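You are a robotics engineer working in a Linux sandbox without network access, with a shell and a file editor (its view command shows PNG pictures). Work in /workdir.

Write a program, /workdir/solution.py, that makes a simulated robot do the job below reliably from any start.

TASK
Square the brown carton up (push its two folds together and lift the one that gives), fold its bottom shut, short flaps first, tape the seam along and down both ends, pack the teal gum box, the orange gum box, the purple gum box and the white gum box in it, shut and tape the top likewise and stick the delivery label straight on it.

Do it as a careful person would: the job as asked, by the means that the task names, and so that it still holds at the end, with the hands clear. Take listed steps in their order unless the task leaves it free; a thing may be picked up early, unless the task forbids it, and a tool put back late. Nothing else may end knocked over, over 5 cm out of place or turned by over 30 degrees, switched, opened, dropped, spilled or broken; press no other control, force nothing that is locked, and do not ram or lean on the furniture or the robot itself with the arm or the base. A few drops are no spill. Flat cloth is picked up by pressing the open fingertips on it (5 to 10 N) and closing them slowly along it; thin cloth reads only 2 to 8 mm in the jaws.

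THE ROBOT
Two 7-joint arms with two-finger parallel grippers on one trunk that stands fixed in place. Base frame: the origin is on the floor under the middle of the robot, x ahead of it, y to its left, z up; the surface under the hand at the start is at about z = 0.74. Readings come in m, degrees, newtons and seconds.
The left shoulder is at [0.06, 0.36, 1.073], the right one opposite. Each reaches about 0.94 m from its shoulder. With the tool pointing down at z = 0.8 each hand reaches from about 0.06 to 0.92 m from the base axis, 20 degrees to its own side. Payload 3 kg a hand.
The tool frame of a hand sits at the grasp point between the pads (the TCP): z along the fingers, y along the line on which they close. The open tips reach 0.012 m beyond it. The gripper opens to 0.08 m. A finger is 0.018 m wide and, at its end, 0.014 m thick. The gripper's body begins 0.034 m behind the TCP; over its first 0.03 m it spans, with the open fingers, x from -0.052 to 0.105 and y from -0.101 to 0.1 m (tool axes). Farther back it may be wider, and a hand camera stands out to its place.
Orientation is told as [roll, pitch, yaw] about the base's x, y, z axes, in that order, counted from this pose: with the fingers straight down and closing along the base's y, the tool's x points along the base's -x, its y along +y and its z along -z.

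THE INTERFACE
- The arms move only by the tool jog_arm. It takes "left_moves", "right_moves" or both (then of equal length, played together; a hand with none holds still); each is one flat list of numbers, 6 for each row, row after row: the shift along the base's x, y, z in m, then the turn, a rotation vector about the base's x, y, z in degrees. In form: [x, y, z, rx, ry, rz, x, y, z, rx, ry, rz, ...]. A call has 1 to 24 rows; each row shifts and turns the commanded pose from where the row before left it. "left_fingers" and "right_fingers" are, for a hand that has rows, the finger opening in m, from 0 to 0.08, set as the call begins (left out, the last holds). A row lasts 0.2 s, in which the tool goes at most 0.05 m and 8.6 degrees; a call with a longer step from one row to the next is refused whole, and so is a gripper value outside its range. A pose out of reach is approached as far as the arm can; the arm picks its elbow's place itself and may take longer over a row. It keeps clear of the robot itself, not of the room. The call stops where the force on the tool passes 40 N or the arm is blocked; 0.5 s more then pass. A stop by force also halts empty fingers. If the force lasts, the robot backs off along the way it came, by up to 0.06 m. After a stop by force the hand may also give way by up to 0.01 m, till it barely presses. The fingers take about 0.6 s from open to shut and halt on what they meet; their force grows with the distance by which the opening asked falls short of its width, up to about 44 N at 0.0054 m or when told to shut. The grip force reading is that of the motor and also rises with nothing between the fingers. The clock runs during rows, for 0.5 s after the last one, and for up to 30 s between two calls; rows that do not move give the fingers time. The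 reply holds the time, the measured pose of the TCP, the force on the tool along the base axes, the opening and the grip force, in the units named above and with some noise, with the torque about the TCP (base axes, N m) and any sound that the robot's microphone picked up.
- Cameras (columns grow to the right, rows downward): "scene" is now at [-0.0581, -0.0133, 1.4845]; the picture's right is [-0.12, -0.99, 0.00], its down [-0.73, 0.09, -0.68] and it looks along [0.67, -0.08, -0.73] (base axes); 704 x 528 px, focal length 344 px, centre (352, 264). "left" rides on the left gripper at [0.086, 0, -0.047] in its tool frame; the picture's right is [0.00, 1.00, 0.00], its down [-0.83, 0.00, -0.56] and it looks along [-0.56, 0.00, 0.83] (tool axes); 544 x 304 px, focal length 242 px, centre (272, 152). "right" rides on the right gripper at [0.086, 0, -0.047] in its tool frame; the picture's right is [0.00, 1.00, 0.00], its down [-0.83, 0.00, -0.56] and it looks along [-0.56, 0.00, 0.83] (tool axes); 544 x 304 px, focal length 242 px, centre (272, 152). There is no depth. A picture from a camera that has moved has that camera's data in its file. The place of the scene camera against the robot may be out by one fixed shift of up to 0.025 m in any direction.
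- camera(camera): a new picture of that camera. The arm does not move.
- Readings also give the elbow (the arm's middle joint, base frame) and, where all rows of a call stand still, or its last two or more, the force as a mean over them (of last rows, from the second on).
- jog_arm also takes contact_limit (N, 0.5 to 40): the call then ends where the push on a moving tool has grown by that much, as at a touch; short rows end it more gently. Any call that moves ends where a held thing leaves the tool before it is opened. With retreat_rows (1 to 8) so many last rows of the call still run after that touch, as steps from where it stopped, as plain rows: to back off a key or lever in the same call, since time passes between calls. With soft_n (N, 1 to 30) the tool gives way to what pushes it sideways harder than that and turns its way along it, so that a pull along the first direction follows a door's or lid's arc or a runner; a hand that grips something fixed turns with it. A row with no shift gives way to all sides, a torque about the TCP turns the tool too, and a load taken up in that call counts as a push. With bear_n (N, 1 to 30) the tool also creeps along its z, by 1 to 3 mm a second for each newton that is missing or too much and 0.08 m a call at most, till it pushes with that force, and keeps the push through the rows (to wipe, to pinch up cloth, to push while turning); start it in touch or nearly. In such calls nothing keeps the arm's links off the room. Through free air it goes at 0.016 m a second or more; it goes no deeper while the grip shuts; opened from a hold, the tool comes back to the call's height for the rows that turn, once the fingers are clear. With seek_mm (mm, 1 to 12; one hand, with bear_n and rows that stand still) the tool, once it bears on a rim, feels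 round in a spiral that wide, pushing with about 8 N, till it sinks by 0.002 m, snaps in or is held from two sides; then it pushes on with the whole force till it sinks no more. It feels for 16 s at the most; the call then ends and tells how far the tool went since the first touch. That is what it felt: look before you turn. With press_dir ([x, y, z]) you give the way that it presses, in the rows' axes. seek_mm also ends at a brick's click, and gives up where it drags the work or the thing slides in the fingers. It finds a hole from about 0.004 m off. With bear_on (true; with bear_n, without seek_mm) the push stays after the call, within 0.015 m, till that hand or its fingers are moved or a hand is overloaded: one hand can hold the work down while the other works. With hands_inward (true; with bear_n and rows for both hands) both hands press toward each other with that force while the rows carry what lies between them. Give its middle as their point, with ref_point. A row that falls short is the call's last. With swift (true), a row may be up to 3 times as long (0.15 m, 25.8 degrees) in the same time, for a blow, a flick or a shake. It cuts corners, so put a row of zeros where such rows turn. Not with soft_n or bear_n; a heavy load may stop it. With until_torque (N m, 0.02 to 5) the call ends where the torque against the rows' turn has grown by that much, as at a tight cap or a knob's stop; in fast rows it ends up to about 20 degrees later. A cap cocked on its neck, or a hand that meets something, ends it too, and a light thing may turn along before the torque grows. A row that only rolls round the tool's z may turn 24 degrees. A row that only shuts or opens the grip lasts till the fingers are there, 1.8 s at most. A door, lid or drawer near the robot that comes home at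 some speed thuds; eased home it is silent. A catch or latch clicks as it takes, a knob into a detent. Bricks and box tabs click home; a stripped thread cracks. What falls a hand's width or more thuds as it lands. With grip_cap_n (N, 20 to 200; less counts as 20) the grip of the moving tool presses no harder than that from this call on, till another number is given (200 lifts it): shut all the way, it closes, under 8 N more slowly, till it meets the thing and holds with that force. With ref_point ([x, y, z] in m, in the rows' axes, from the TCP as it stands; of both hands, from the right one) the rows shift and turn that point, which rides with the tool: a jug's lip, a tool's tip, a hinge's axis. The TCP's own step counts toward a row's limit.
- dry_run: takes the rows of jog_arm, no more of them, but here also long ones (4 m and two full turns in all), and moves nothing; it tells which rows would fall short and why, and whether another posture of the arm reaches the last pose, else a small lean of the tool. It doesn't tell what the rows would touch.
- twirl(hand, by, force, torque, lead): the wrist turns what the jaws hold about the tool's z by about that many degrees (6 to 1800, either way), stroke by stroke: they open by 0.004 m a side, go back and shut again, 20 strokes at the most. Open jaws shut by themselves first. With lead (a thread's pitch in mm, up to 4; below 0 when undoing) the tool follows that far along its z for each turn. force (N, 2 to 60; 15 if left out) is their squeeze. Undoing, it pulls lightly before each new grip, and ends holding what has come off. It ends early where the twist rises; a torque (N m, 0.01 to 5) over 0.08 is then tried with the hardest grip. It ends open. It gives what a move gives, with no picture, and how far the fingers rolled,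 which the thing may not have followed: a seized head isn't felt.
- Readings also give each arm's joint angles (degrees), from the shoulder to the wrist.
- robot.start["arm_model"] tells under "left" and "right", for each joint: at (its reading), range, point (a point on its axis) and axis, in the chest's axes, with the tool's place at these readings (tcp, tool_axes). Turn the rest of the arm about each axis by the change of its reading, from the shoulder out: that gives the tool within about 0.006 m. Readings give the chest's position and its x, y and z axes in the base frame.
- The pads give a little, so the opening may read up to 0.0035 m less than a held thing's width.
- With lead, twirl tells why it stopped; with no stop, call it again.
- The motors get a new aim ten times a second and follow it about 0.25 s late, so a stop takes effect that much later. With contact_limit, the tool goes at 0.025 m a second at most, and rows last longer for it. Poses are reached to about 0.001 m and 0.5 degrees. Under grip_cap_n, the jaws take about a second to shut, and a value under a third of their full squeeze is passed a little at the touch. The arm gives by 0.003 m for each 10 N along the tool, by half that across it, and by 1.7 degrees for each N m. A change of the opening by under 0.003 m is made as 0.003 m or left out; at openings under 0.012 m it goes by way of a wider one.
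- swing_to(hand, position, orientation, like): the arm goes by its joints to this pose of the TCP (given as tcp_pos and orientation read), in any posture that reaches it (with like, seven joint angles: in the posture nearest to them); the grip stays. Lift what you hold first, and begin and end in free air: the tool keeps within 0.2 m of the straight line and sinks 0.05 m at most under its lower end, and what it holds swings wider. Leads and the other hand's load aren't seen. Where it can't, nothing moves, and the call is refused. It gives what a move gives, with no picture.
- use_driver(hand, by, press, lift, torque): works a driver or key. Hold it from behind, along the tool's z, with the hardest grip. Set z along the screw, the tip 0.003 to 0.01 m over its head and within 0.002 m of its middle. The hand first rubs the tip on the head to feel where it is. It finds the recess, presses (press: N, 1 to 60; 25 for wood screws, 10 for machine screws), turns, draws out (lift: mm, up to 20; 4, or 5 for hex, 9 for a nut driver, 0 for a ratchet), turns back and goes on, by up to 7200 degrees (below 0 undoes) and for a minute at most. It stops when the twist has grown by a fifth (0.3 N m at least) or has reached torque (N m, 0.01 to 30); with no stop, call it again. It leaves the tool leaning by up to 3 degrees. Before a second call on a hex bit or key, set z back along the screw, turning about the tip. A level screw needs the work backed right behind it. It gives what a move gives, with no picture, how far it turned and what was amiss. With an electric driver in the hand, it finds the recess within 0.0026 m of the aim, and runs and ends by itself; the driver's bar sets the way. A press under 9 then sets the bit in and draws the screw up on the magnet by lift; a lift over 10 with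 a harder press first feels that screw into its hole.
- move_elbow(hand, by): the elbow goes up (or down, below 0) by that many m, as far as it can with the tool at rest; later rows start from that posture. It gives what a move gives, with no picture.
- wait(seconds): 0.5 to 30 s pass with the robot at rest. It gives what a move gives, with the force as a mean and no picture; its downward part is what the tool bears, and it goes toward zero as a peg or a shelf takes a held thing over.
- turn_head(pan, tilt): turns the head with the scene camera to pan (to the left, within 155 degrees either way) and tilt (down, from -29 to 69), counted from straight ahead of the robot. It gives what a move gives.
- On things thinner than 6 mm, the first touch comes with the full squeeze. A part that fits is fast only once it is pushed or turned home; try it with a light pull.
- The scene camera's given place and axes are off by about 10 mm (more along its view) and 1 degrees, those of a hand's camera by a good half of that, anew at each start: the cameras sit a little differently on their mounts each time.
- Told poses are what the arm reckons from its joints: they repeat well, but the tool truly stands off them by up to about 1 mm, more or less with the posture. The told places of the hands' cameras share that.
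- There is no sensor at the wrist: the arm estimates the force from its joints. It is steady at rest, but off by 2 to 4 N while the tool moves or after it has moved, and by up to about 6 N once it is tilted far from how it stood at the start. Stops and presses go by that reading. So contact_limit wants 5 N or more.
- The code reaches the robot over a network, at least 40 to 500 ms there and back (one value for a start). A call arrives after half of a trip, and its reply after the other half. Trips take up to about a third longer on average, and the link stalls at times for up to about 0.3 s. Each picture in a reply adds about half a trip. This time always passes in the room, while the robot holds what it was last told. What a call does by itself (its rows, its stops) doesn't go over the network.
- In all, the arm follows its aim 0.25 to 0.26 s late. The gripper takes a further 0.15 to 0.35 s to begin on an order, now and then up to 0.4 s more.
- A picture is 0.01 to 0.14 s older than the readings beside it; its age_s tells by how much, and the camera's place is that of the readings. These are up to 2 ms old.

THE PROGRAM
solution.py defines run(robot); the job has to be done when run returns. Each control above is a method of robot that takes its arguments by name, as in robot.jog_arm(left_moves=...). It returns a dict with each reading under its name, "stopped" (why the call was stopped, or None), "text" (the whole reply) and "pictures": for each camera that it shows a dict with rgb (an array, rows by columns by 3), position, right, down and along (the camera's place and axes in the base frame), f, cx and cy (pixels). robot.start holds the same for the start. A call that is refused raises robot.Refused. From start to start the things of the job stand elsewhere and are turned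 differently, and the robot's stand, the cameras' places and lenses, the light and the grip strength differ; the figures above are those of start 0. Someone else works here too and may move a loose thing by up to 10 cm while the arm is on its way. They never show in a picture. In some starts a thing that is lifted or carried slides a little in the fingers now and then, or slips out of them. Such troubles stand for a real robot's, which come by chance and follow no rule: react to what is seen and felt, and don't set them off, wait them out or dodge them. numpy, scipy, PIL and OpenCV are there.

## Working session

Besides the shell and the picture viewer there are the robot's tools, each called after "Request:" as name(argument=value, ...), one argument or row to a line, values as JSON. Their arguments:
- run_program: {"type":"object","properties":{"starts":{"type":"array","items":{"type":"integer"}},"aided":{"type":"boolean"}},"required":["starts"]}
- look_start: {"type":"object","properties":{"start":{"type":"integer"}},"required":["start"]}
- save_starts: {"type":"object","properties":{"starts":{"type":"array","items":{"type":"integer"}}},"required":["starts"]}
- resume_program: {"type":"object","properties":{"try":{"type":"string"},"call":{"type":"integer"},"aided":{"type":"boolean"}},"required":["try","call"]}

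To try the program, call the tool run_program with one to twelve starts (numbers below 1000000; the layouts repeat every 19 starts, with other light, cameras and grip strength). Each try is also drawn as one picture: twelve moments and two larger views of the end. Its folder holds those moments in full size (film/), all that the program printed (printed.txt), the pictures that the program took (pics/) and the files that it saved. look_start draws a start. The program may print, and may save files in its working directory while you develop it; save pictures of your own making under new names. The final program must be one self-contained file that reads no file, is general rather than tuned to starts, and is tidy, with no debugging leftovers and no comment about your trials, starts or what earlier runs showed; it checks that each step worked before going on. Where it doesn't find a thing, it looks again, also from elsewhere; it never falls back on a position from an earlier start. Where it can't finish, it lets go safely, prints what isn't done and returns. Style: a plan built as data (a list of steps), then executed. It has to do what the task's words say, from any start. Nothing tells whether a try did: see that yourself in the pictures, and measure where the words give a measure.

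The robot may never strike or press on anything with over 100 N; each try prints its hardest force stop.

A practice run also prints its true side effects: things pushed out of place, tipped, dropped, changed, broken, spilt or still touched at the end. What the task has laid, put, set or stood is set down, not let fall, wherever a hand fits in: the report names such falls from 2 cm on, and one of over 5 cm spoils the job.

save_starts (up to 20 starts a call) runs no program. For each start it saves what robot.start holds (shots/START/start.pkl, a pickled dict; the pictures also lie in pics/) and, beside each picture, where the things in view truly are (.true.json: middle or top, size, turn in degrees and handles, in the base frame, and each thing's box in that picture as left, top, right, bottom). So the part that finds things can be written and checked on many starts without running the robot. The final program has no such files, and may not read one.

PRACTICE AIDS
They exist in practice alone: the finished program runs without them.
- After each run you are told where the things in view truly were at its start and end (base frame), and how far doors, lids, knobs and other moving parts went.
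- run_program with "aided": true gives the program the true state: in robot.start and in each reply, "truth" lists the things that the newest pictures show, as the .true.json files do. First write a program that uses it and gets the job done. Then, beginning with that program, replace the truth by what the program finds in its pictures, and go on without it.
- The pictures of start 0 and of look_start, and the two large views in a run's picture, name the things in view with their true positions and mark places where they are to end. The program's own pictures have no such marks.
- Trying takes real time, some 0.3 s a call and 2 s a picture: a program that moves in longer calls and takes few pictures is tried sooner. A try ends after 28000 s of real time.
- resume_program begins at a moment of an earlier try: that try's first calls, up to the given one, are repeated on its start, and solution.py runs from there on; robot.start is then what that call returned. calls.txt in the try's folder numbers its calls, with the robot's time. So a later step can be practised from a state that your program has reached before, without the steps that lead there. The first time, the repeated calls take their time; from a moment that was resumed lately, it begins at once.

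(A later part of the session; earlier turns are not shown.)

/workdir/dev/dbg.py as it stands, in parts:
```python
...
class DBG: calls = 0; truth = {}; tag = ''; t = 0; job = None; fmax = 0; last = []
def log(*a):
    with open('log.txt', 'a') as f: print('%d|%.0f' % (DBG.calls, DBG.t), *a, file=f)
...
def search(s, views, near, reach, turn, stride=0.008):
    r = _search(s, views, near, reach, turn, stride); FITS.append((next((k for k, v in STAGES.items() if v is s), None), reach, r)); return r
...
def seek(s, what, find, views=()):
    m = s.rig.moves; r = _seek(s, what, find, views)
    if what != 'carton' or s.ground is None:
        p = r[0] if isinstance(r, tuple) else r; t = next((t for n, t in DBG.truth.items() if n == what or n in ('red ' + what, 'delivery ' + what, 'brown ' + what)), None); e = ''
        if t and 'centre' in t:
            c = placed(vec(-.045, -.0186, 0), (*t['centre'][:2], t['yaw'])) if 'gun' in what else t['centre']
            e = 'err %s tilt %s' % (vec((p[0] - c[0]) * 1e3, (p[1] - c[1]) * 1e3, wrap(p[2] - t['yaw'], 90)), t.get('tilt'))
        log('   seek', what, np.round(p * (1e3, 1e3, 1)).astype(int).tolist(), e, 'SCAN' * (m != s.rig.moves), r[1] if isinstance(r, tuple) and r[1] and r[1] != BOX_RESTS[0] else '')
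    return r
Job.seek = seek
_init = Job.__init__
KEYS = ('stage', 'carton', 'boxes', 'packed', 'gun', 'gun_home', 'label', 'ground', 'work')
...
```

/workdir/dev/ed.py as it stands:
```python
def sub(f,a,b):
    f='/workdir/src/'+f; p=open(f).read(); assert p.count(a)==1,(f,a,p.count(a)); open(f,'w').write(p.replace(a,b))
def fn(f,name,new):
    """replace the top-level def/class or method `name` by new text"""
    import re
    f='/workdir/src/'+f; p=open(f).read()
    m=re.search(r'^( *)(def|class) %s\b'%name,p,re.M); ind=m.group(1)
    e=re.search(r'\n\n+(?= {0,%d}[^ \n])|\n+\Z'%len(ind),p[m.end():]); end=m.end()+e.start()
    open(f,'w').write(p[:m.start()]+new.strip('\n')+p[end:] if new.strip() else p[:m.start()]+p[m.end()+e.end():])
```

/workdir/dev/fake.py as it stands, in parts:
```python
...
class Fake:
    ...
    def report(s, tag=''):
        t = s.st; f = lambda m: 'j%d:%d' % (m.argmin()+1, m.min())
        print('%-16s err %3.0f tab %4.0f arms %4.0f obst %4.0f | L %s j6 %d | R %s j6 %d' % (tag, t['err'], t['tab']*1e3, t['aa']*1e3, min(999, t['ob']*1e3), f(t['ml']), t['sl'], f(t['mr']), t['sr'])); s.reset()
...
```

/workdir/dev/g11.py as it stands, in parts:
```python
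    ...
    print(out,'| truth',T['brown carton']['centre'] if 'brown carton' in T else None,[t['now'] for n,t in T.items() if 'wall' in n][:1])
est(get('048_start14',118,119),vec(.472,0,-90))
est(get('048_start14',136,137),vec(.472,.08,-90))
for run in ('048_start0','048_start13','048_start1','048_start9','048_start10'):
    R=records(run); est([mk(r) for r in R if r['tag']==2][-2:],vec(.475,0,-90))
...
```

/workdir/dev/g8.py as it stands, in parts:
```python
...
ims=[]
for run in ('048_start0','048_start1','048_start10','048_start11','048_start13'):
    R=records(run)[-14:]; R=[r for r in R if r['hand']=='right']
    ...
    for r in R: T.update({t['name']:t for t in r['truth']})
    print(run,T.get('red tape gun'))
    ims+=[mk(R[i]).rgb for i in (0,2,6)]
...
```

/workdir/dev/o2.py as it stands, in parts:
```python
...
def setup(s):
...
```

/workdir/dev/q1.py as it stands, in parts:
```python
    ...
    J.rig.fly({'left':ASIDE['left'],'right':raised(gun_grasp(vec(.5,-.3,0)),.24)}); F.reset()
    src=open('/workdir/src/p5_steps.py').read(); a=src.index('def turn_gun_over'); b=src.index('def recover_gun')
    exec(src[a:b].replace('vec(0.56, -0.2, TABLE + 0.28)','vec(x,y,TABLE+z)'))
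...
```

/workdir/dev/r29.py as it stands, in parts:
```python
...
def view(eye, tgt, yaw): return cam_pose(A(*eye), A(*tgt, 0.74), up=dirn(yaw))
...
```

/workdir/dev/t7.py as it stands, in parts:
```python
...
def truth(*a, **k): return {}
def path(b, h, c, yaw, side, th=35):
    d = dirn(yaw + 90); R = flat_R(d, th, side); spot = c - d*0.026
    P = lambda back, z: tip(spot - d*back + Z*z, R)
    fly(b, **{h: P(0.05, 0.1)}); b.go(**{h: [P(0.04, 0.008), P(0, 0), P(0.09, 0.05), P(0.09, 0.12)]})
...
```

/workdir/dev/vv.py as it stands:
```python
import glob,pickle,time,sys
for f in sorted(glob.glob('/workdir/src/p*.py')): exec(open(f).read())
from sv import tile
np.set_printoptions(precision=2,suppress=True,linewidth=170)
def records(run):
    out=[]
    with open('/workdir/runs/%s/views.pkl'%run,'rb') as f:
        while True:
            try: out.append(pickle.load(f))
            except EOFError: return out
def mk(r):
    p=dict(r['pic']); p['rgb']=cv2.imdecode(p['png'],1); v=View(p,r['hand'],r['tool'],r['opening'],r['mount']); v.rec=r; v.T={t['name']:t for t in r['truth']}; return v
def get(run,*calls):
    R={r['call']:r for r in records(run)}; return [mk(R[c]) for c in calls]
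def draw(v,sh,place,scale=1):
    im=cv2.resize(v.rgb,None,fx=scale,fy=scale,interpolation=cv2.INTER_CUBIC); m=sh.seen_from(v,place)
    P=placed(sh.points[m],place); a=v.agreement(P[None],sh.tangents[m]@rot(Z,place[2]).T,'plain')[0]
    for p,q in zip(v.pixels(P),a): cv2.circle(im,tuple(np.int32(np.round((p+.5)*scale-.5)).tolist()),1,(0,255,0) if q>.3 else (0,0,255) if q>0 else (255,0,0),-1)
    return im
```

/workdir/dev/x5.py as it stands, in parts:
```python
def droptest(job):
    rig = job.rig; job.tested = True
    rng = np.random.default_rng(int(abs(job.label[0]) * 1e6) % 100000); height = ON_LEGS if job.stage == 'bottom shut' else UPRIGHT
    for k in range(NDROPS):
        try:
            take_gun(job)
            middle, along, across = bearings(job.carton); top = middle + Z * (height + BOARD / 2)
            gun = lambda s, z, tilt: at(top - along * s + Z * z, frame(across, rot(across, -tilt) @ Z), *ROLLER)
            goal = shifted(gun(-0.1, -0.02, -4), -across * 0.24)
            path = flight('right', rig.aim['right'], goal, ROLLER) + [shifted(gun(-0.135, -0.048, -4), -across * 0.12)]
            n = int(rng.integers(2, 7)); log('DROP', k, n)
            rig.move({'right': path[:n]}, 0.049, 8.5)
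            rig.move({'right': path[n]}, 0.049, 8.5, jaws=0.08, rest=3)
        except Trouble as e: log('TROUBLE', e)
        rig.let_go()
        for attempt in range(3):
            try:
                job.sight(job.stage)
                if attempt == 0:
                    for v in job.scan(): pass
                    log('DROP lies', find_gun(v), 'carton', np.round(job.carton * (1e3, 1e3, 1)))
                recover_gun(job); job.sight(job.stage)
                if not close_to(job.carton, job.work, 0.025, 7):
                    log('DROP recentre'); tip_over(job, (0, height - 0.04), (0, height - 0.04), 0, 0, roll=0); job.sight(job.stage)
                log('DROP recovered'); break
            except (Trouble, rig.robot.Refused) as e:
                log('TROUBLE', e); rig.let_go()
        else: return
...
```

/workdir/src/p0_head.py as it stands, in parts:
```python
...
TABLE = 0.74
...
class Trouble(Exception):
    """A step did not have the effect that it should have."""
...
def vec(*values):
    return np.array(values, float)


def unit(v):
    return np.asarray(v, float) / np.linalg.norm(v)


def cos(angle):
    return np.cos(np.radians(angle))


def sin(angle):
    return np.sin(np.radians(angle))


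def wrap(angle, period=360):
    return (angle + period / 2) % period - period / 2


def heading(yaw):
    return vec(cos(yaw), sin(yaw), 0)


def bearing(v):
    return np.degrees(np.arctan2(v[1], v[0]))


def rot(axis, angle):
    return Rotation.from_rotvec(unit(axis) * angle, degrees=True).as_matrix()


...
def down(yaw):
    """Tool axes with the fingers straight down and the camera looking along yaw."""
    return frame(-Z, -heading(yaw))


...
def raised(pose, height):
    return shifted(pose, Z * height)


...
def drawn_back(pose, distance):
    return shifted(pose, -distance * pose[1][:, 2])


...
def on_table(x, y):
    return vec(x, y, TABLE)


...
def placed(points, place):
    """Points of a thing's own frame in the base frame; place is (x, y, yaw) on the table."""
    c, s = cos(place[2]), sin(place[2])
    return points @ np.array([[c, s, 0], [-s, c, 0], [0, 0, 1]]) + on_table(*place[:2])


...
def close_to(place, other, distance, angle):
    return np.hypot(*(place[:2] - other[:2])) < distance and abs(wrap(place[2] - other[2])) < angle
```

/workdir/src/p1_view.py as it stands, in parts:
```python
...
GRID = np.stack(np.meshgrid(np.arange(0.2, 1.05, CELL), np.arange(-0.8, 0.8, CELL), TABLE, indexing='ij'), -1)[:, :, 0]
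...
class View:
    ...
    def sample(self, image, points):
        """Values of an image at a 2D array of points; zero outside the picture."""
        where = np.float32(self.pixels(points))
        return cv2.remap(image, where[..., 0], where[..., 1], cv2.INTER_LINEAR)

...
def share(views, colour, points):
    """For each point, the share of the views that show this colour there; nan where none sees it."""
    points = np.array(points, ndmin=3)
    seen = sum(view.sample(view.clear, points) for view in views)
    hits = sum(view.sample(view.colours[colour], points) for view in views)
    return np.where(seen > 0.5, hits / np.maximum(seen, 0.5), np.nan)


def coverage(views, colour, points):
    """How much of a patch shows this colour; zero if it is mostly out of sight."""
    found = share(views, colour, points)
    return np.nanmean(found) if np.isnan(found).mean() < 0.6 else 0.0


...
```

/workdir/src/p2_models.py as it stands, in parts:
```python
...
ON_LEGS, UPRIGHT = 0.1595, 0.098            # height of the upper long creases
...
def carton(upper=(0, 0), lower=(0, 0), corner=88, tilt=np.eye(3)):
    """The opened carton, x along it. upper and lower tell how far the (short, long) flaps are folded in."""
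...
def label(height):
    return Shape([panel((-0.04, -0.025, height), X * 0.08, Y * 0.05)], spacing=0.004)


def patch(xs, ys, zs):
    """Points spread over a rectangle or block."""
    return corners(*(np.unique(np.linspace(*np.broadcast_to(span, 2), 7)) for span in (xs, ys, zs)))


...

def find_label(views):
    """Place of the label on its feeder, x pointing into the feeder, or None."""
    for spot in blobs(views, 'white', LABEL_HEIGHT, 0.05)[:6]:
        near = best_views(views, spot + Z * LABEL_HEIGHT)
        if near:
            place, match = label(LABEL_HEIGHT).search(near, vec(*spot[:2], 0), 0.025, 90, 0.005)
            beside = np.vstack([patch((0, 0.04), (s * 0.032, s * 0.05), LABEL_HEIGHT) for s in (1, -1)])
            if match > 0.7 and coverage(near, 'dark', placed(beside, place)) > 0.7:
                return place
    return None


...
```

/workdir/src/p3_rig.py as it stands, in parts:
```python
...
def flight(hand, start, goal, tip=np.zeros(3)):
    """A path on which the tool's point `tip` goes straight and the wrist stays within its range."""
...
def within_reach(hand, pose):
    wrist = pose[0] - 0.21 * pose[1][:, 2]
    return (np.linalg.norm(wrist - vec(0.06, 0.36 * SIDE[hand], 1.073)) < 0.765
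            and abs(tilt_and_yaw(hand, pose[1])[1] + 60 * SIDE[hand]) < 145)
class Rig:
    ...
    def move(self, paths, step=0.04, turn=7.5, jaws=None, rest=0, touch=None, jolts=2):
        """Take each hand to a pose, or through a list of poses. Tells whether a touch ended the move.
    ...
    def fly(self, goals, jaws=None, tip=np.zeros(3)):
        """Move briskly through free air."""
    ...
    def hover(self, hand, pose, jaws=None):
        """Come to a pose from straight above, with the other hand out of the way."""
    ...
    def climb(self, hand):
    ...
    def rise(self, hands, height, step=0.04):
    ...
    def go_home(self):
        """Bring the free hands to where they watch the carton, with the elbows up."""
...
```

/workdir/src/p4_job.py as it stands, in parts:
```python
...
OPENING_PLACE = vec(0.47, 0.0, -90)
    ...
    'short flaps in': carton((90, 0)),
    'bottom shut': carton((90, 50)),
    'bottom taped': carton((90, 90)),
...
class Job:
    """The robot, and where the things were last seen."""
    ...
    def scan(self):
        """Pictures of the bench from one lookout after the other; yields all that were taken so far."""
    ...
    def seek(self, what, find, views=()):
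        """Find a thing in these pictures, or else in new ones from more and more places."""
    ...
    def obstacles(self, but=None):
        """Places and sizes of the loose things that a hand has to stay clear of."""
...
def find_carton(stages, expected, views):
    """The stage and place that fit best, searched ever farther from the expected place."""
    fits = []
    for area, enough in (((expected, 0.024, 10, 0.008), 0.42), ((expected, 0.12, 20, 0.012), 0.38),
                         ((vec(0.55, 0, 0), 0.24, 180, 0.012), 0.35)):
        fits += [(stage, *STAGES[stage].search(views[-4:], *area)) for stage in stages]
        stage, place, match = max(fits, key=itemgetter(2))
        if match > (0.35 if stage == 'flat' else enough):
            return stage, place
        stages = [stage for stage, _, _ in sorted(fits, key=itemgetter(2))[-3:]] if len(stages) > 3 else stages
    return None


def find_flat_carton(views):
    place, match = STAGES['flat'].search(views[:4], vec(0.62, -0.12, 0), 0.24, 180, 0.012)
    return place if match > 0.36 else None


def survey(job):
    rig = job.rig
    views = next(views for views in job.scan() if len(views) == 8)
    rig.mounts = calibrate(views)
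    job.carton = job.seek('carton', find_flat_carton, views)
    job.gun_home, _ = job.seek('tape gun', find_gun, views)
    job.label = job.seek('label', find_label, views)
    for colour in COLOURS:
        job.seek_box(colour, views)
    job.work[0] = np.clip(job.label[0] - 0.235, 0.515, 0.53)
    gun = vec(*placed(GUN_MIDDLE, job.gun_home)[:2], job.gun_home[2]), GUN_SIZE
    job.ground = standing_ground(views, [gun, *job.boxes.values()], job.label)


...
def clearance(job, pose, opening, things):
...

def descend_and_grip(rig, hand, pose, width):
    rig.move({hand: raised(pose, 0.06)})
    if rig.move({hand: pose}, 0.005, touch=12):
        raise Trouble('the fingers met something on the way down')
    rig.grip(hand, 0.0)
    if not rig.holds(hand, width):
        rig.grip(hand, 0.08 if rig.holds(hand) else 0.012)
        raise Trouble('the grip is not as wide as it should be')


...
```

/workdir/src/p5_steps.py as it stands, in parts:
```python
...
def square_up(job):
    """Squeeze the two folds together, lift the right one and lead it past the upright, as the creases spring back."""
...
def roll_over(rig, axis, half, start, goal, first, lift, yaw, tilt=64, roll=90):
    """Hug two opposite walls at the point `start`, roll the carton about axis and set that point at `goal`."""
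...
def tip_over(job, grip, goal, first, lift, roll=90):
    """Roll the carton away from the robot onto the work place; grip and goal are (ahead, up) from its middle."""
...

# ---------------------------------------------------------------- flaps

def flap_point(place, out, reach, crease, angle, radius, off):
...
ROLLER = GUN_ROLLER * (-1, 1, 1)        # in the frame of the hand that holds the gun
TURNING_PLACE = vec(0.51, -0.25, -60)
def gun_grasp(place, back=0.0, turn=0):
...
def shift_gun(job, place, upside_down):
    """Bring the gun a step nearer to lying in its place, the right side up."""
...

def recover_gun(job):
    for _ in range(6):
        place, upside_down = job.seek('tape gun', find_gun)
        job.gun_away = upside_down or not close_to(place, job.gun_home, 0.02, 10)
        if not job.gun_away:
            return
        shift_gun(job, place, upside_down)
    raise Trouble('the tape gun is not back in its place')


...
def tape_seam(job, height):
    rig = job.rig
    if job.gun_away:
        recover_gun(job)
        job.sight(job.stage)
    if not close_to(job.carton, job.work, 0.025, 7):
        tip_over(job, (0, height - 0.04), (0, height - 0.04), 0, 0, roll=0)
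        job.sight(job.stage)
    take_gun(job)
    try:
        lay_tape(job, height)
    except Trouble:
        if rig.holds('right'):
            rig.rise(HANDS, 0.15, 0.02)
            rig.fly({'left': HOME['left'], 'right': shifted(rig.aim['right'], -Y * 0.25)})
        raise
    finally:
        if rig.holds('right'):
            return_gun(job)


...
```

```bash
cd /workdir/dev; python3 - <<'E'
from ed import *
sub('p4_job.py',"""        stages = [stage for stage, _, _ in sorted(fits, key=itemgetter(2))[-3:]] if len(stages) > 3 else stages
""","")
sub('p4_job.py',"STAGES['flat'].search(views[:4], vec(0.62","STAGES['flat'].search(views[-4:], vec(0.62")
sub('p4_job.py',"job.seek('carton', find_flat_carton, views)","job.seek('carton', find_flat_carton, views[:4])")
sub('p2_models.py','''def find_label(views):''','''def find_handle(views):
    """The middle of the gun's red handle and the direction to its head, however the gun stands or leans; or None."""
    space = GRID[::2, ::2] + Z * np.arange(0.008, 0.26, 0.008)[:, None, None, None]
    points = space.reshape(-1, *space.shape[2:])
    hits = sum(view.sample(view.colours['red'], points) for view in views)
    red = (hits > 2.5) & (share(views, 'red', points) > 0.55)
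    parts, count = ndimage.label(red.reshape(space.shape[:3]), np.ones((3, 3, 3)))
    bars = []
    for cells in (space[parts == number + 1] for number in range(count)):
        spread, axes = np.linalg.eigh(np.cov(cells.T, bias=True))
        _, width, length = np.sqrt(12 * abs(spread))
        if 0.07 < length < 0.17 and width < length / 2:
            bars.append((len(cells), cells.mean(0), axes[:, 2]))
    if not bars:
        return None
    _, middle, way = max(bars, key=itemgetter(0))
    roll = patch(*[(-0.035, 0.035)] * 3)
    return middle, max((way, -way), key=lambda way: coverage(views, 'tape', middle + way * 0.125 + roll))


def find_label(views):''')
E
cat > g12.py <<'E'
exec(open('vv.py').read())
def test(V):
    T={}
    for v in V: T.update(v.T)
    t=time.process_time(); r=find_handle(V); g=T.get('red tape gun')
    s=''
    if r is not None:
        roll=patch(*[(-0.035,0.035)]*3); s=[round(float(coverage(V,'tape',r[0]+r[1]*k*.125+roll)),2) for k in (1,-1)]
    print(len(V),None if r is None else (np.round(r[0]*1e3),r[1]),s,'| truth',g and (g['handles'],unit(np.subtract(g['centre'],g['handles'][0])),g['tilt']),round(time.process_time()-t,1))
for run in ('048_start0','048_start1','048_start10','048_start11','048_start13'):
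    R=records(run); test([mk(r) for r in R[-14:-2]]); test([mk(r) for r in R[:8]])
E
python3 g12.py | sed 's/array//g'
```

```text
12 (([763., 523., 769.]), ([ 0.45,  0.73, -0.52])) [0.02, 0.0] | truth None 0.8
8 (([ 590., -468.,  891.]), ([ 0.48, -0.53, -0.7 ])) [0.33, 0.03] | truth ([[0.568, -0.535, 0.769]], ([ 1.  , -0.05,  0.  ]), 0) 0.6
12 (([829., -10., 774.]), ([-0.56, -0.64,  0.53])) [0.23, 0.09] | truth ([[0.831, -0.016, 0.772]], ([-0.46, -0.87,  0.18]), 90) 0.8
8 (([ 695., -383.,  798.]), ([ 0.54, -0.18, -0.82])) [0.35, 0.19] | truth ([[0.559, -0.354, 0.769]], ([ 0.98, -0.2 ,  0.  ]), 0) 0.6
12 (([ 387., -205.,  785.]), ([ 0.55, -0.59,  0.59])) [0.19, 0.0] | truth ([[0.379, -0.189, 0.772]], ([ 0.84, -0.51,  0.18]), 90) 0.9
8 (([ 561., -500.,  891.]), ([ 0.34, -0.59, -0.74])) [0.28, 0.05] | truth ([[0.524, -0.581, 0.769]], ([1.  , 0.02, 0.  ]), 0) 0.5
12 (([791., 530., 766.]), ([ 0.59,  0.61, -0.52])) [0.02, 0.01] | truth ([[0.726, -0.23, 0.908]], ([-0.52,  0.03, -0.86]), 90) 0.8
8 None  | truth ([[0.632, -0.492, 0.769]], ([ 0.99, -0.15,  0.  ]), 0) 0.5
12 (([643., 100., 770.]), ([-0.08, -0.87,  0.49])) [0.16, 0.01] | truth ([[0.644, 0.079, 0.772]], ([ 0.05, -0.98,  0.18]), 90) 0.8
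8 (([ 655., -383.,  765.]), ([ 1.  , -0.07,  0.03])) [0.43, 0.0] | truth ([[0.637, -0.382, 0.769]], ([0.99, 0.13, 0.  ]), 0) 0.6
```

```bash
cd /workdir/dev; python3 - <<'E'
from ed import *
fn('p2_models.py','find_handle','''
def find_handle(views):
    """The middle of the gun's red handle and the direction to its head, however the gun stands or leans; or None."""
    cores = [(ndimage.distance_transform_edt(view.colours['red']) - 1).clip(0, 5).astype(np.float32) / 5 for view in views]

    def redness(points):
        return sum(view.sample(core, points) for view, core in zip(views, cores))

    def bar_redness(bars):
        middles, ways = bars[:, None, :3], bars[:, None, 3:] / np.linalg.norm(bars[:, None, 3:], axis=2, keepdims=True)
        return redness(middles + ways * np.linspace(-0.06, 0.06, 13)[:, None]).mean(1)

    space = np.vstack(GRID[::2, ::2] + Z * np.arange(0.012, 0.24, 0.008)[:, None, None, None])
    spots = space.reshape(-1, 3)[np.argsort(redness(space), axis=None)[-400:]]
    ways = [0.06 * (heading(yaw) * cos(rise) + Z * sin(rise)) for yaw in range(0, 360, 20) for rise in (0, 20, 40, 65)]
    bars = np.array([(*spot, *way) for spot in spots for way in ways])
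    bar = bars[bar_redness(bars).argmax()]
    fit = minimize(lambda bar: -bar_redness(bar[None])[0], bar, method='Nelder-Mead',
                   options=dict(initial_simplex=bar + np.vstack([np.zeros(6), np.eye(6) * 0.008])))
    if -fit.fun < 1.5:
        return None
    middle, way, roll = fit.x[:3], unit(fit.x[3:]), patch(*[(-0.035, 0.035)] * 3)
    return middle, max((way, -way), key=lambda way: coverage(views, 'tape', middle + way * 0.125 + roll))
''')
E
sed -i 's/t=time.process_time(); r=find_handle(V)/t=time.process_time(); r=find_handle(V); print("%.2f"%LAST[-1],end=" ")/' g12.py
sed -i "1a LAST=[]; _m=minimize\ndef minimize(*a,**k): r=_m(*a,**k); LAST.append(-r.fun); return r" g12.py
python3 g12.py | sed 's/array//g'
```

```text
8.04 12 (([816.,  18., 822.]), ([-0.82, -0.56, -0.09])) [0.36, 0.0] | truth None 0.6
3.00 8 (([ 592., -536.,  768.]), ([ 0.59, -0.49, -0.64])) [0.18, 0.0] | truth ([[0.568, -0.535, 0.769]], ([ 1.  , -0.05,  0.  ]), 0) 0.4
6.22 12 (([825.,  -2., 776.]), ([-0.7 , -0.25,  0.67])) [0.11, 0.08] | truth ([[0.831, -0.016, 0.772]], ([-0.46, -0.87,  0.18]), 90) 0.6
4.26 8 (([ 704., -385.,  777.]), ([ 0.57, -0.51, -0.64])) [0.39, 0.15] | truth ([[0.559, -0.354, 0.769]], ([ 0.98, -0.2 ,  0.  ]), 0) 0.4
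5.72 12 (([ 387., -192.,  775.]), ([ 0.84, -0.38,  0.39])) [0.43, 0.0] | truth ([[0.379, -0.189, 0.772]], ([ 0.84, -0.51,  0.18]), 90) 0.6
3.00 8 (([ 520., -592.,  752.]), ([ 0.59, -0.49, -0.64])) [0.03, 0.0] | truth ([[0.524, -0.581, 0.769]], ([1.  , 0.02, 0.  ]), 0) 0.4
7.19 12 (([ 724., -232.,  906.]), ([-0.69,  0.13, -0.71])) [0.45, 0.0] | truth ([[0.726, -0.23, 0.908]], ([-0.52,  0.03, -0.86]), 90) 0.6
3.61 8 (([ 640., -505.,  774.]), ([ 0.86, -0.36, -0.35])) [0.52, 0.0] | truth ([[0.632, -0.492, 0.769]], ([ 0.99, -0.15,  0.  ]), 0) 0.4
5.09 12 (([643.,  86., 772.]), ([ 0.2 ,  0.28, -0.94])) [0.11, 0.1] | truth ([[0.644, 0.079, 0.772]], ([ 0.05, -0.98,  0.18]), 90) 0.6
5.69 8 (([ 773., -363.,  785.]), ([ 0.53, -0.67, -0.52])) [0.38, 0.19] | truth ([[0.637, -0.382, 0.769]], ([0.99, 0.13, 0.  ]), 0) 0.4
```

```bash
cd /workdir/dev; python3 - <<'E'
from ed import *
fn('p2_models.py','find_handle','''
def find_handle(views):
    """The middle of the gun's red handle and the direction to its head, however the gun stands or leans; or None."""
    cores = [np.float32(ndimage.distance_transform_edt(view.colours['red']) - 1).clip(0, 4) / 4 for view in views]

    def red_length(bars):
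        """Over how many handle lengths, as the pictures show them, each bar lies on red."""
        middles, ways = bars[:, :3], bars[:, 3:] / np.linalg.norm(bars[:, 3:], axis=1, keepdims=True)
        points, total = middles[:, None] + ways[:, None] * np.linspace(-0.055, 0.055, 12)[:, None], 0
        for view, core in zip(views, cores):
            sight = middles - view.eye
            across = np.linalg.norm(np.cross(sight, ways), axis=1) / np.linalg.norm(sight, axis=1)
            total += across * view.sample(core, points).mean(1) ** 2
        return total

    space = np.vstack(GRID[::2, ::2] + Z * np.arange(0.012, 0.24, 0.008)[:, None, None, None])
    redness = sum(view.sample(core, space) for view, core in zip(views, cores))
    spots = space.reshape(-1, 3)[np.argsort(redness, axis=None)[-400:]]
    ways = [heading(yaw) * cos(rise) + Z * sin(rise) for yaw in range(0, 360, 20) for rise in (0, 20, 40, 65)]
    bars = np.array([(*spot, *way * 0.06) for spot in spots for way in ways])
    bar = bars[red_length(bars).argmax()]
    fit = minimize(lambda bar: -red_length(bar[None])[0], bar, method='Nelder-Mead',
                   options=dict(initial_simplex=bar + np.vstack([np.zeros(6), np.eye(6) * 0.008])))
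    if -fit.fun < 1.5:
        return None
    middle, way, roll = fit.x[:3], unit(fit.x[3:]), patch(*[(-0.035, 0.035)] * 3)
    return middle, max((way, -way), key=lambda way: coverage(views, 'tape', middle + way * 0.125 + roll))
''')
E
python3 g12.py | sed 's/array//g'
```

```text
7.02 12 (([816.,  18., 824.]), ([-0.83, -0.55, -0.12])) [0.37, 0.0] | truth None 0.7
2.91 8 (([ 577., -543.,  759.]), ([ 0.98, -0.08,  0.21])) [0.41, 0.0] | truth ([[0.568, -0.535, 0.769]], ([ 1.  , -0.05,  0.  ]), 0) 0.7
4.86 12 (([824., -16., 779.]), ([-0.41, -0.81,  0.41])) [0.37, 0.05] | truth ([[0.831, -0.016, 0.772]], ([-0.46, -0.87,  0.18]), 90) 0.8
4.35 8 (([ 571., -354.,  751.]), ([ 0.93, -0.36, -0.02])) [0.48, 0.0] | truth ([[0.559, -0.354, 0.769]], ([ 0.98, -0.2 ,  0.  ]), 0) 0.5
3.78 12 (([ 383., -194.,  775.]), ([ 0.86, -0.35,  0.38])) [0.42, 0.0] | truth ([[0.379, -0.189, 0.772]], ([ 0.84, -0.51,  0.18]), 90) 0.8
2.92 8 (([ 529., -577.,  775.]), ([1.  , 0.01, 0.02])) [0.45, 0.0] | truth ([[0.524, -0.581, 0.769]], ([1.  , 0.02, 0.  ]), 0) 0.5
6.78 12 (([ 721., -231.,  904.]), ([-0.7 ,  0.05, -0.72])) [0.46, 0.0] | truth ([[0.726, -0.23, 0.908]], ([-0.52,  0.03, -0.86]), 90) 0.7
3.48 8 (([ 633., -502.,  774.]), ([ 0.89, -0.21,  0.41])) [0.45, 0.0] | truth ([[0.632, -0.492, 0.769]], ([ 0.99, -0.15,  0.  ]), 0) 0.5
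4.26 12 (([640.,  80., 784.]), ([ 0.13, -0.87,  0.48])) [0.23, 0.0] | truth ([[0.644, 0.079, 0.772]], ([ 0.05, -0.98,  0.18]), 90) 0.7
3.70 8 (([ 646., -381.,  755.]), ([ 1.  , -0.02,  0.07])) [0.49, 0.0] | truth ([[0.637, -0.382, 0.769]], ([0.99, 0.13, 0.  ]), 0) 0.5
```

```bash
cd /workdir/dev; python3 - <<'E'
from ed import *
fn('p5_steps.py','recover_gun','''
def lay_gun_flat(job, middle, way):
    """Take the gun as it stands or leans, and set it down aslant on the open bench, so that it sinks on a side."""
    rig, yaw, handle_up = job.rig, bearing(way), way[2] < -0.3
    grip = middle - way * 0.03 * handle_up - Z * 0.006
    grip[2] = max(grip[2], TABLE + 0.022)
    poses = {turn: (grip, rot(heading(yaw + 90), 15 if handle_up else -25) @ down(yaw + turn)) for turn in (0, 180)}
    turns = [turn for turn, pose in poses.items() if within_reach('right', pose)]
    if not turns:
        raise Trouble('no hand can get at the tape gun')
    turn = max(turns, key=lambda turn: min(clearance(job, poses[turn], 0.08, job.obstacles()), 0.01))
    point, axes = gun_grasp(TURNING_PLACE, turn=turn)
    aslant = point + Z * 0.025, rot(heading(TURNING_PLACE[2]), -40) @ axes
    rig.hover('right', raised(poses[turn], 0.1), 0.08)
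    descend_and_grip(rig, 'right', poses[turn])
    rig.rise(['right'], 0.24, 0.02)
    rig.fly({'right': raised(aslant, 0.26)})
    rig.move({'right': raised(aslant, 0.15)}, 0.02)
    rig.move({'right': aslant}, 0.005, touch=8)
    rig.grip('right', 0.08)
    rig.move({'right': drawn_back(rig.aim['right'], 0.12)}, 0.015)
    rig.climb('right')


def recover_gun(job):
    """Look for the gun and move it, until it lies in its place."""
    for _ in range(8):
        for views in job.scan():
            found = find_gun(views)
            if found:
                break
        job.rig.go_home()
        if found is None:
            lay_gun_flat(job, *job.seek('tape gun', find_handle, views))
        elif found[1] or not close_to(found[0], job.gun_home, 0.02, 10):
            shift_gun(job, *found)
        else:
            job.gun_away = False
            return
    raise Trouble('the tape gun is not back in its place')
''')
sub('p4_job.py','def descend_and_grip(rig, hand, pose, width):','def descend_and_grip(rig, hand, pose, width=None):')
sub('p5_steps.py','''# ---------------------------------------------------------------- flaps
''','''def centre_carton(job, height):
    """Hug the upright carton by the walls that face the arms and bring it back to the work place."""
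    grip, yaw = height - 0.04, wrap(job.carton[2], 180)
    if abs(yaw) > 45:
        start, job.carton = on_table(*job.carton[:2]), vec(0.5, 0, 40 * np.sign(yaw))
        roll_over(job.rig, heading(yaw) * np.sign(yaw), 0.099, start + Z * grip, placed(Z * grip, job.carton),
                  0, 0, job.carton[2] - yaw, 55, roll=0)
        job.sight(job.stage)
    tip_over(job, (0, grip), (0, grip), 0, 0, roll=0)
    job.sight(job.stage)


# ---------------------------------------------------------------- flaps
''')
sub('p5_steps.py','''        tip_over(job, (0, height - 0.04), (0, height - 0.04), 0, 0, roll=0)
        job.sight(job.stage)
    take_gun''','''        centre_carton(job, height)
    take_gun''')
p=open('x5.py').read()
p=p.replace("tip_over(job, (0, height - 0.04), (0, height - 0.04), 0, 0, roll=0); job.sight(job.stage)","centre_carton(job, height)")
p=p.replace("""                if attempt == 0:
                    for v in job.scan(): pass
                    log('DROP lies', find_gun(v), 'carton', np.round(job.carton * (1e3, 1e3, 1)))
""","")
p=p.replace("rig.move({'right': path[n]}, 0.049, 8.5, jaws=0.08, rest=3)","rig.move({'right': flight('right', path[n - 1], path[n], ROLLER)[1]}, 0.049, 8.5, jaws=0.08, rest=3)")
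open('x5.py','w').write(p)
p=open('dbg.py').read()
p=p.replace("_init = Job.__init__","""_fg = find_gun
def find_gun(views):
    r = _fg(views)
    if r and DBG.job.ground is not None: log('   gun at', np.round(r[0] * (1e3, 1e3, 1)).astype(int).tolist(), r[1], len(views))
    return r
_lgf = lay_gun_flat
def lay_gun_flat(job, middle, way):
    t = DBG.truth.get('red tape gun', {}); log('   DROP handle', np.round(middle * 1e3), np.round(way * 100), t.get('handles'), t.get('yaw'), t.get('tilt')); _lgf(job, middle, way)
_init = Job.__init__""")
p=p.replace("    if what != 'carton' or s.ground is None:","    if find is not find_handle and (what != 'carton' or s.ground is None):")
open('dbg.py','w').write(p)
E
cat > o5.py <<'E'
__name__='x'; exec(open('o2.py').read())
F,J=setup(1); J.stage='bottom shut'; J.carton=J.work; J.boxes={}
for m,w in (((.816,.018,.824),(-.83,-.55,-.12)),((.824,-.016,.779),(-.41,-.81,.41)),((.383,-.194,.775),(.86,-.35,.38)),((.721,-.231,.904),(-.7,.05,-.72)),((.6,-.4,.775),(0,.9,.38)),((.6,-.3,.9),(.7,0,-.7))):
    J.rig.go_home()
    try: lay_gun_flat(J,vec(*m),unit(w))
    except Trouble as e: print(e)
    J.rig.go_home(); F.report('flat')
for c in ((.515,.141,63),(.5,.05,-70),(.5,.1,90),(.5,.1,40),(.56,-.05,-40)):
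    J.carton=vec(*c)
    try: centre_carton(J,ON_LEGS)
    except Trouble as e: print(e)
    F.report(str(c))
for st in ('flat','9 degrees open','37 degrees open','65 degrees open'):
    J.stage=st; J.carton=OPENING_PLACE; J.rig.support=lambda h:10; square_up(J); J.rig.go_home(); F.report(st)
E
python3 o5.py
```

```text
no hand can get at the tape gun
flat             err   0 tab  316 arms  115 obst  306 | L j4:37 j6 61 | R j4:37 j6 53
no hand can get at the tape gun
flat             err   0 tab 9000 arms 9000 obst  999 | L j1:999 j6 999 | R j1:999 j6 999
flat             err   0 tab   16 arms  115 obst  205 | L j4:28 j6 66 | R j4:2 j6 -17
flat             err   0 tab   16 arms  115 obst  204 | L j4:28 j6 66 | R j4:37 j6 30
flat             err   0 tab   16 arms  115 obst  205 | L j4:28 j6 66 | R j4:36 j6 46
flat             err   0 tab   16 arms  115 obst  204 | L j4:28 j6 66 | R j4:37 j6 59
(0.515, 0.141, 63) err 212 tab   87 arms  109 obst   98 | L j1:0 j6 -33 | R j1:0 j6 -33
(0.5, 0.05, -70) err 212 tab   87 arms  110 obst   95 | L j1:0 j6 -33 | R j1:0 j6 -33
(0.5, 0.1, 90)   err 212 tab   87 arms  110 obst   95 | L j1:0 j6 -33 | R j1:0 j6 -33
(0.5, 0.1, 40)   err 175 tab   81 arms  110 obst  161 | L j4:0 j6 -33 | R j4:34 j6 56
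(0.56, -0.05, -40) err 103 tab   87 arms  110 obst   67 | L j4:30 j6 50 | R j2:0 j6 -33
flat             err   0 tab    2 arms  115 obst  290 | L j4:24 j6 4 | R j4:21 j6 18
9 degrees open   err   0 tab    2 arms  115 obst  290 | L j4:23 j6 8 | R j4:21 j6 21
37 degrees open  err   0 tab    2 arms  115 obst  290 | L j4:23 j6 8 | R j4:22 j6 20
65 degrees open  err   0 tab    2 arms  115 obst  290 | L j4:23 j6 22 | R j4:24 j6 22
```

```bash
cd /workdir; wc -l src/*; ls dev
```

```text
  135 src/p0_head.py
  214 src/p1_view.py
  207 src/p2_models.py
  204 src/p3_rig.py
  341 src/p4_job.py
  523 src/p5_steps.py
   59 src/p6_plan.py
 1683 total
L
S
a.py
base.py
build.py
c1.py
c2.py
c3.py
c4.py
c5.py
c6.py
c7.py
c8.py
c9.py
cal.pkl
dbg.py
e1.py
e10.py
e11.py
e12.py
e2.py
e3.py
e4.py
e5.py
e6.py
e7.py
e8.py
e9.py
ed.py
fake.py
g1.py
g10.py
g11.py
g12.py
g2.py
g3.py
g4.py
g5.py
g6.py
g7.py
g8.py
g9.py
geo.py
kin.py
lay.py
mont.py
o1.py
o2.py
o2.py.tmp
o3.py
o4.py
o5.py
off.py
q1.py
q2.py
r10.py
r11.py
r12.py
r13.py
r14.py
r15.py
r16.py
r17.py
r18.py
r19.py
r20.py
r21.py
r22.py
r23.py
r24.py
r25.py
r26.py
r27.py
r28.py
r29.py
r8.py
r9.py
s1.py
s2.py
s3.py
s4.py
s5.py
s6.py
sv.py
t1.py
t2.py
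t3.py
t4.py
t5.py
t6.py
t7.py
t8.py
vv.py
x1.py
x3.py
x4.py
x5.py
x6.py
```

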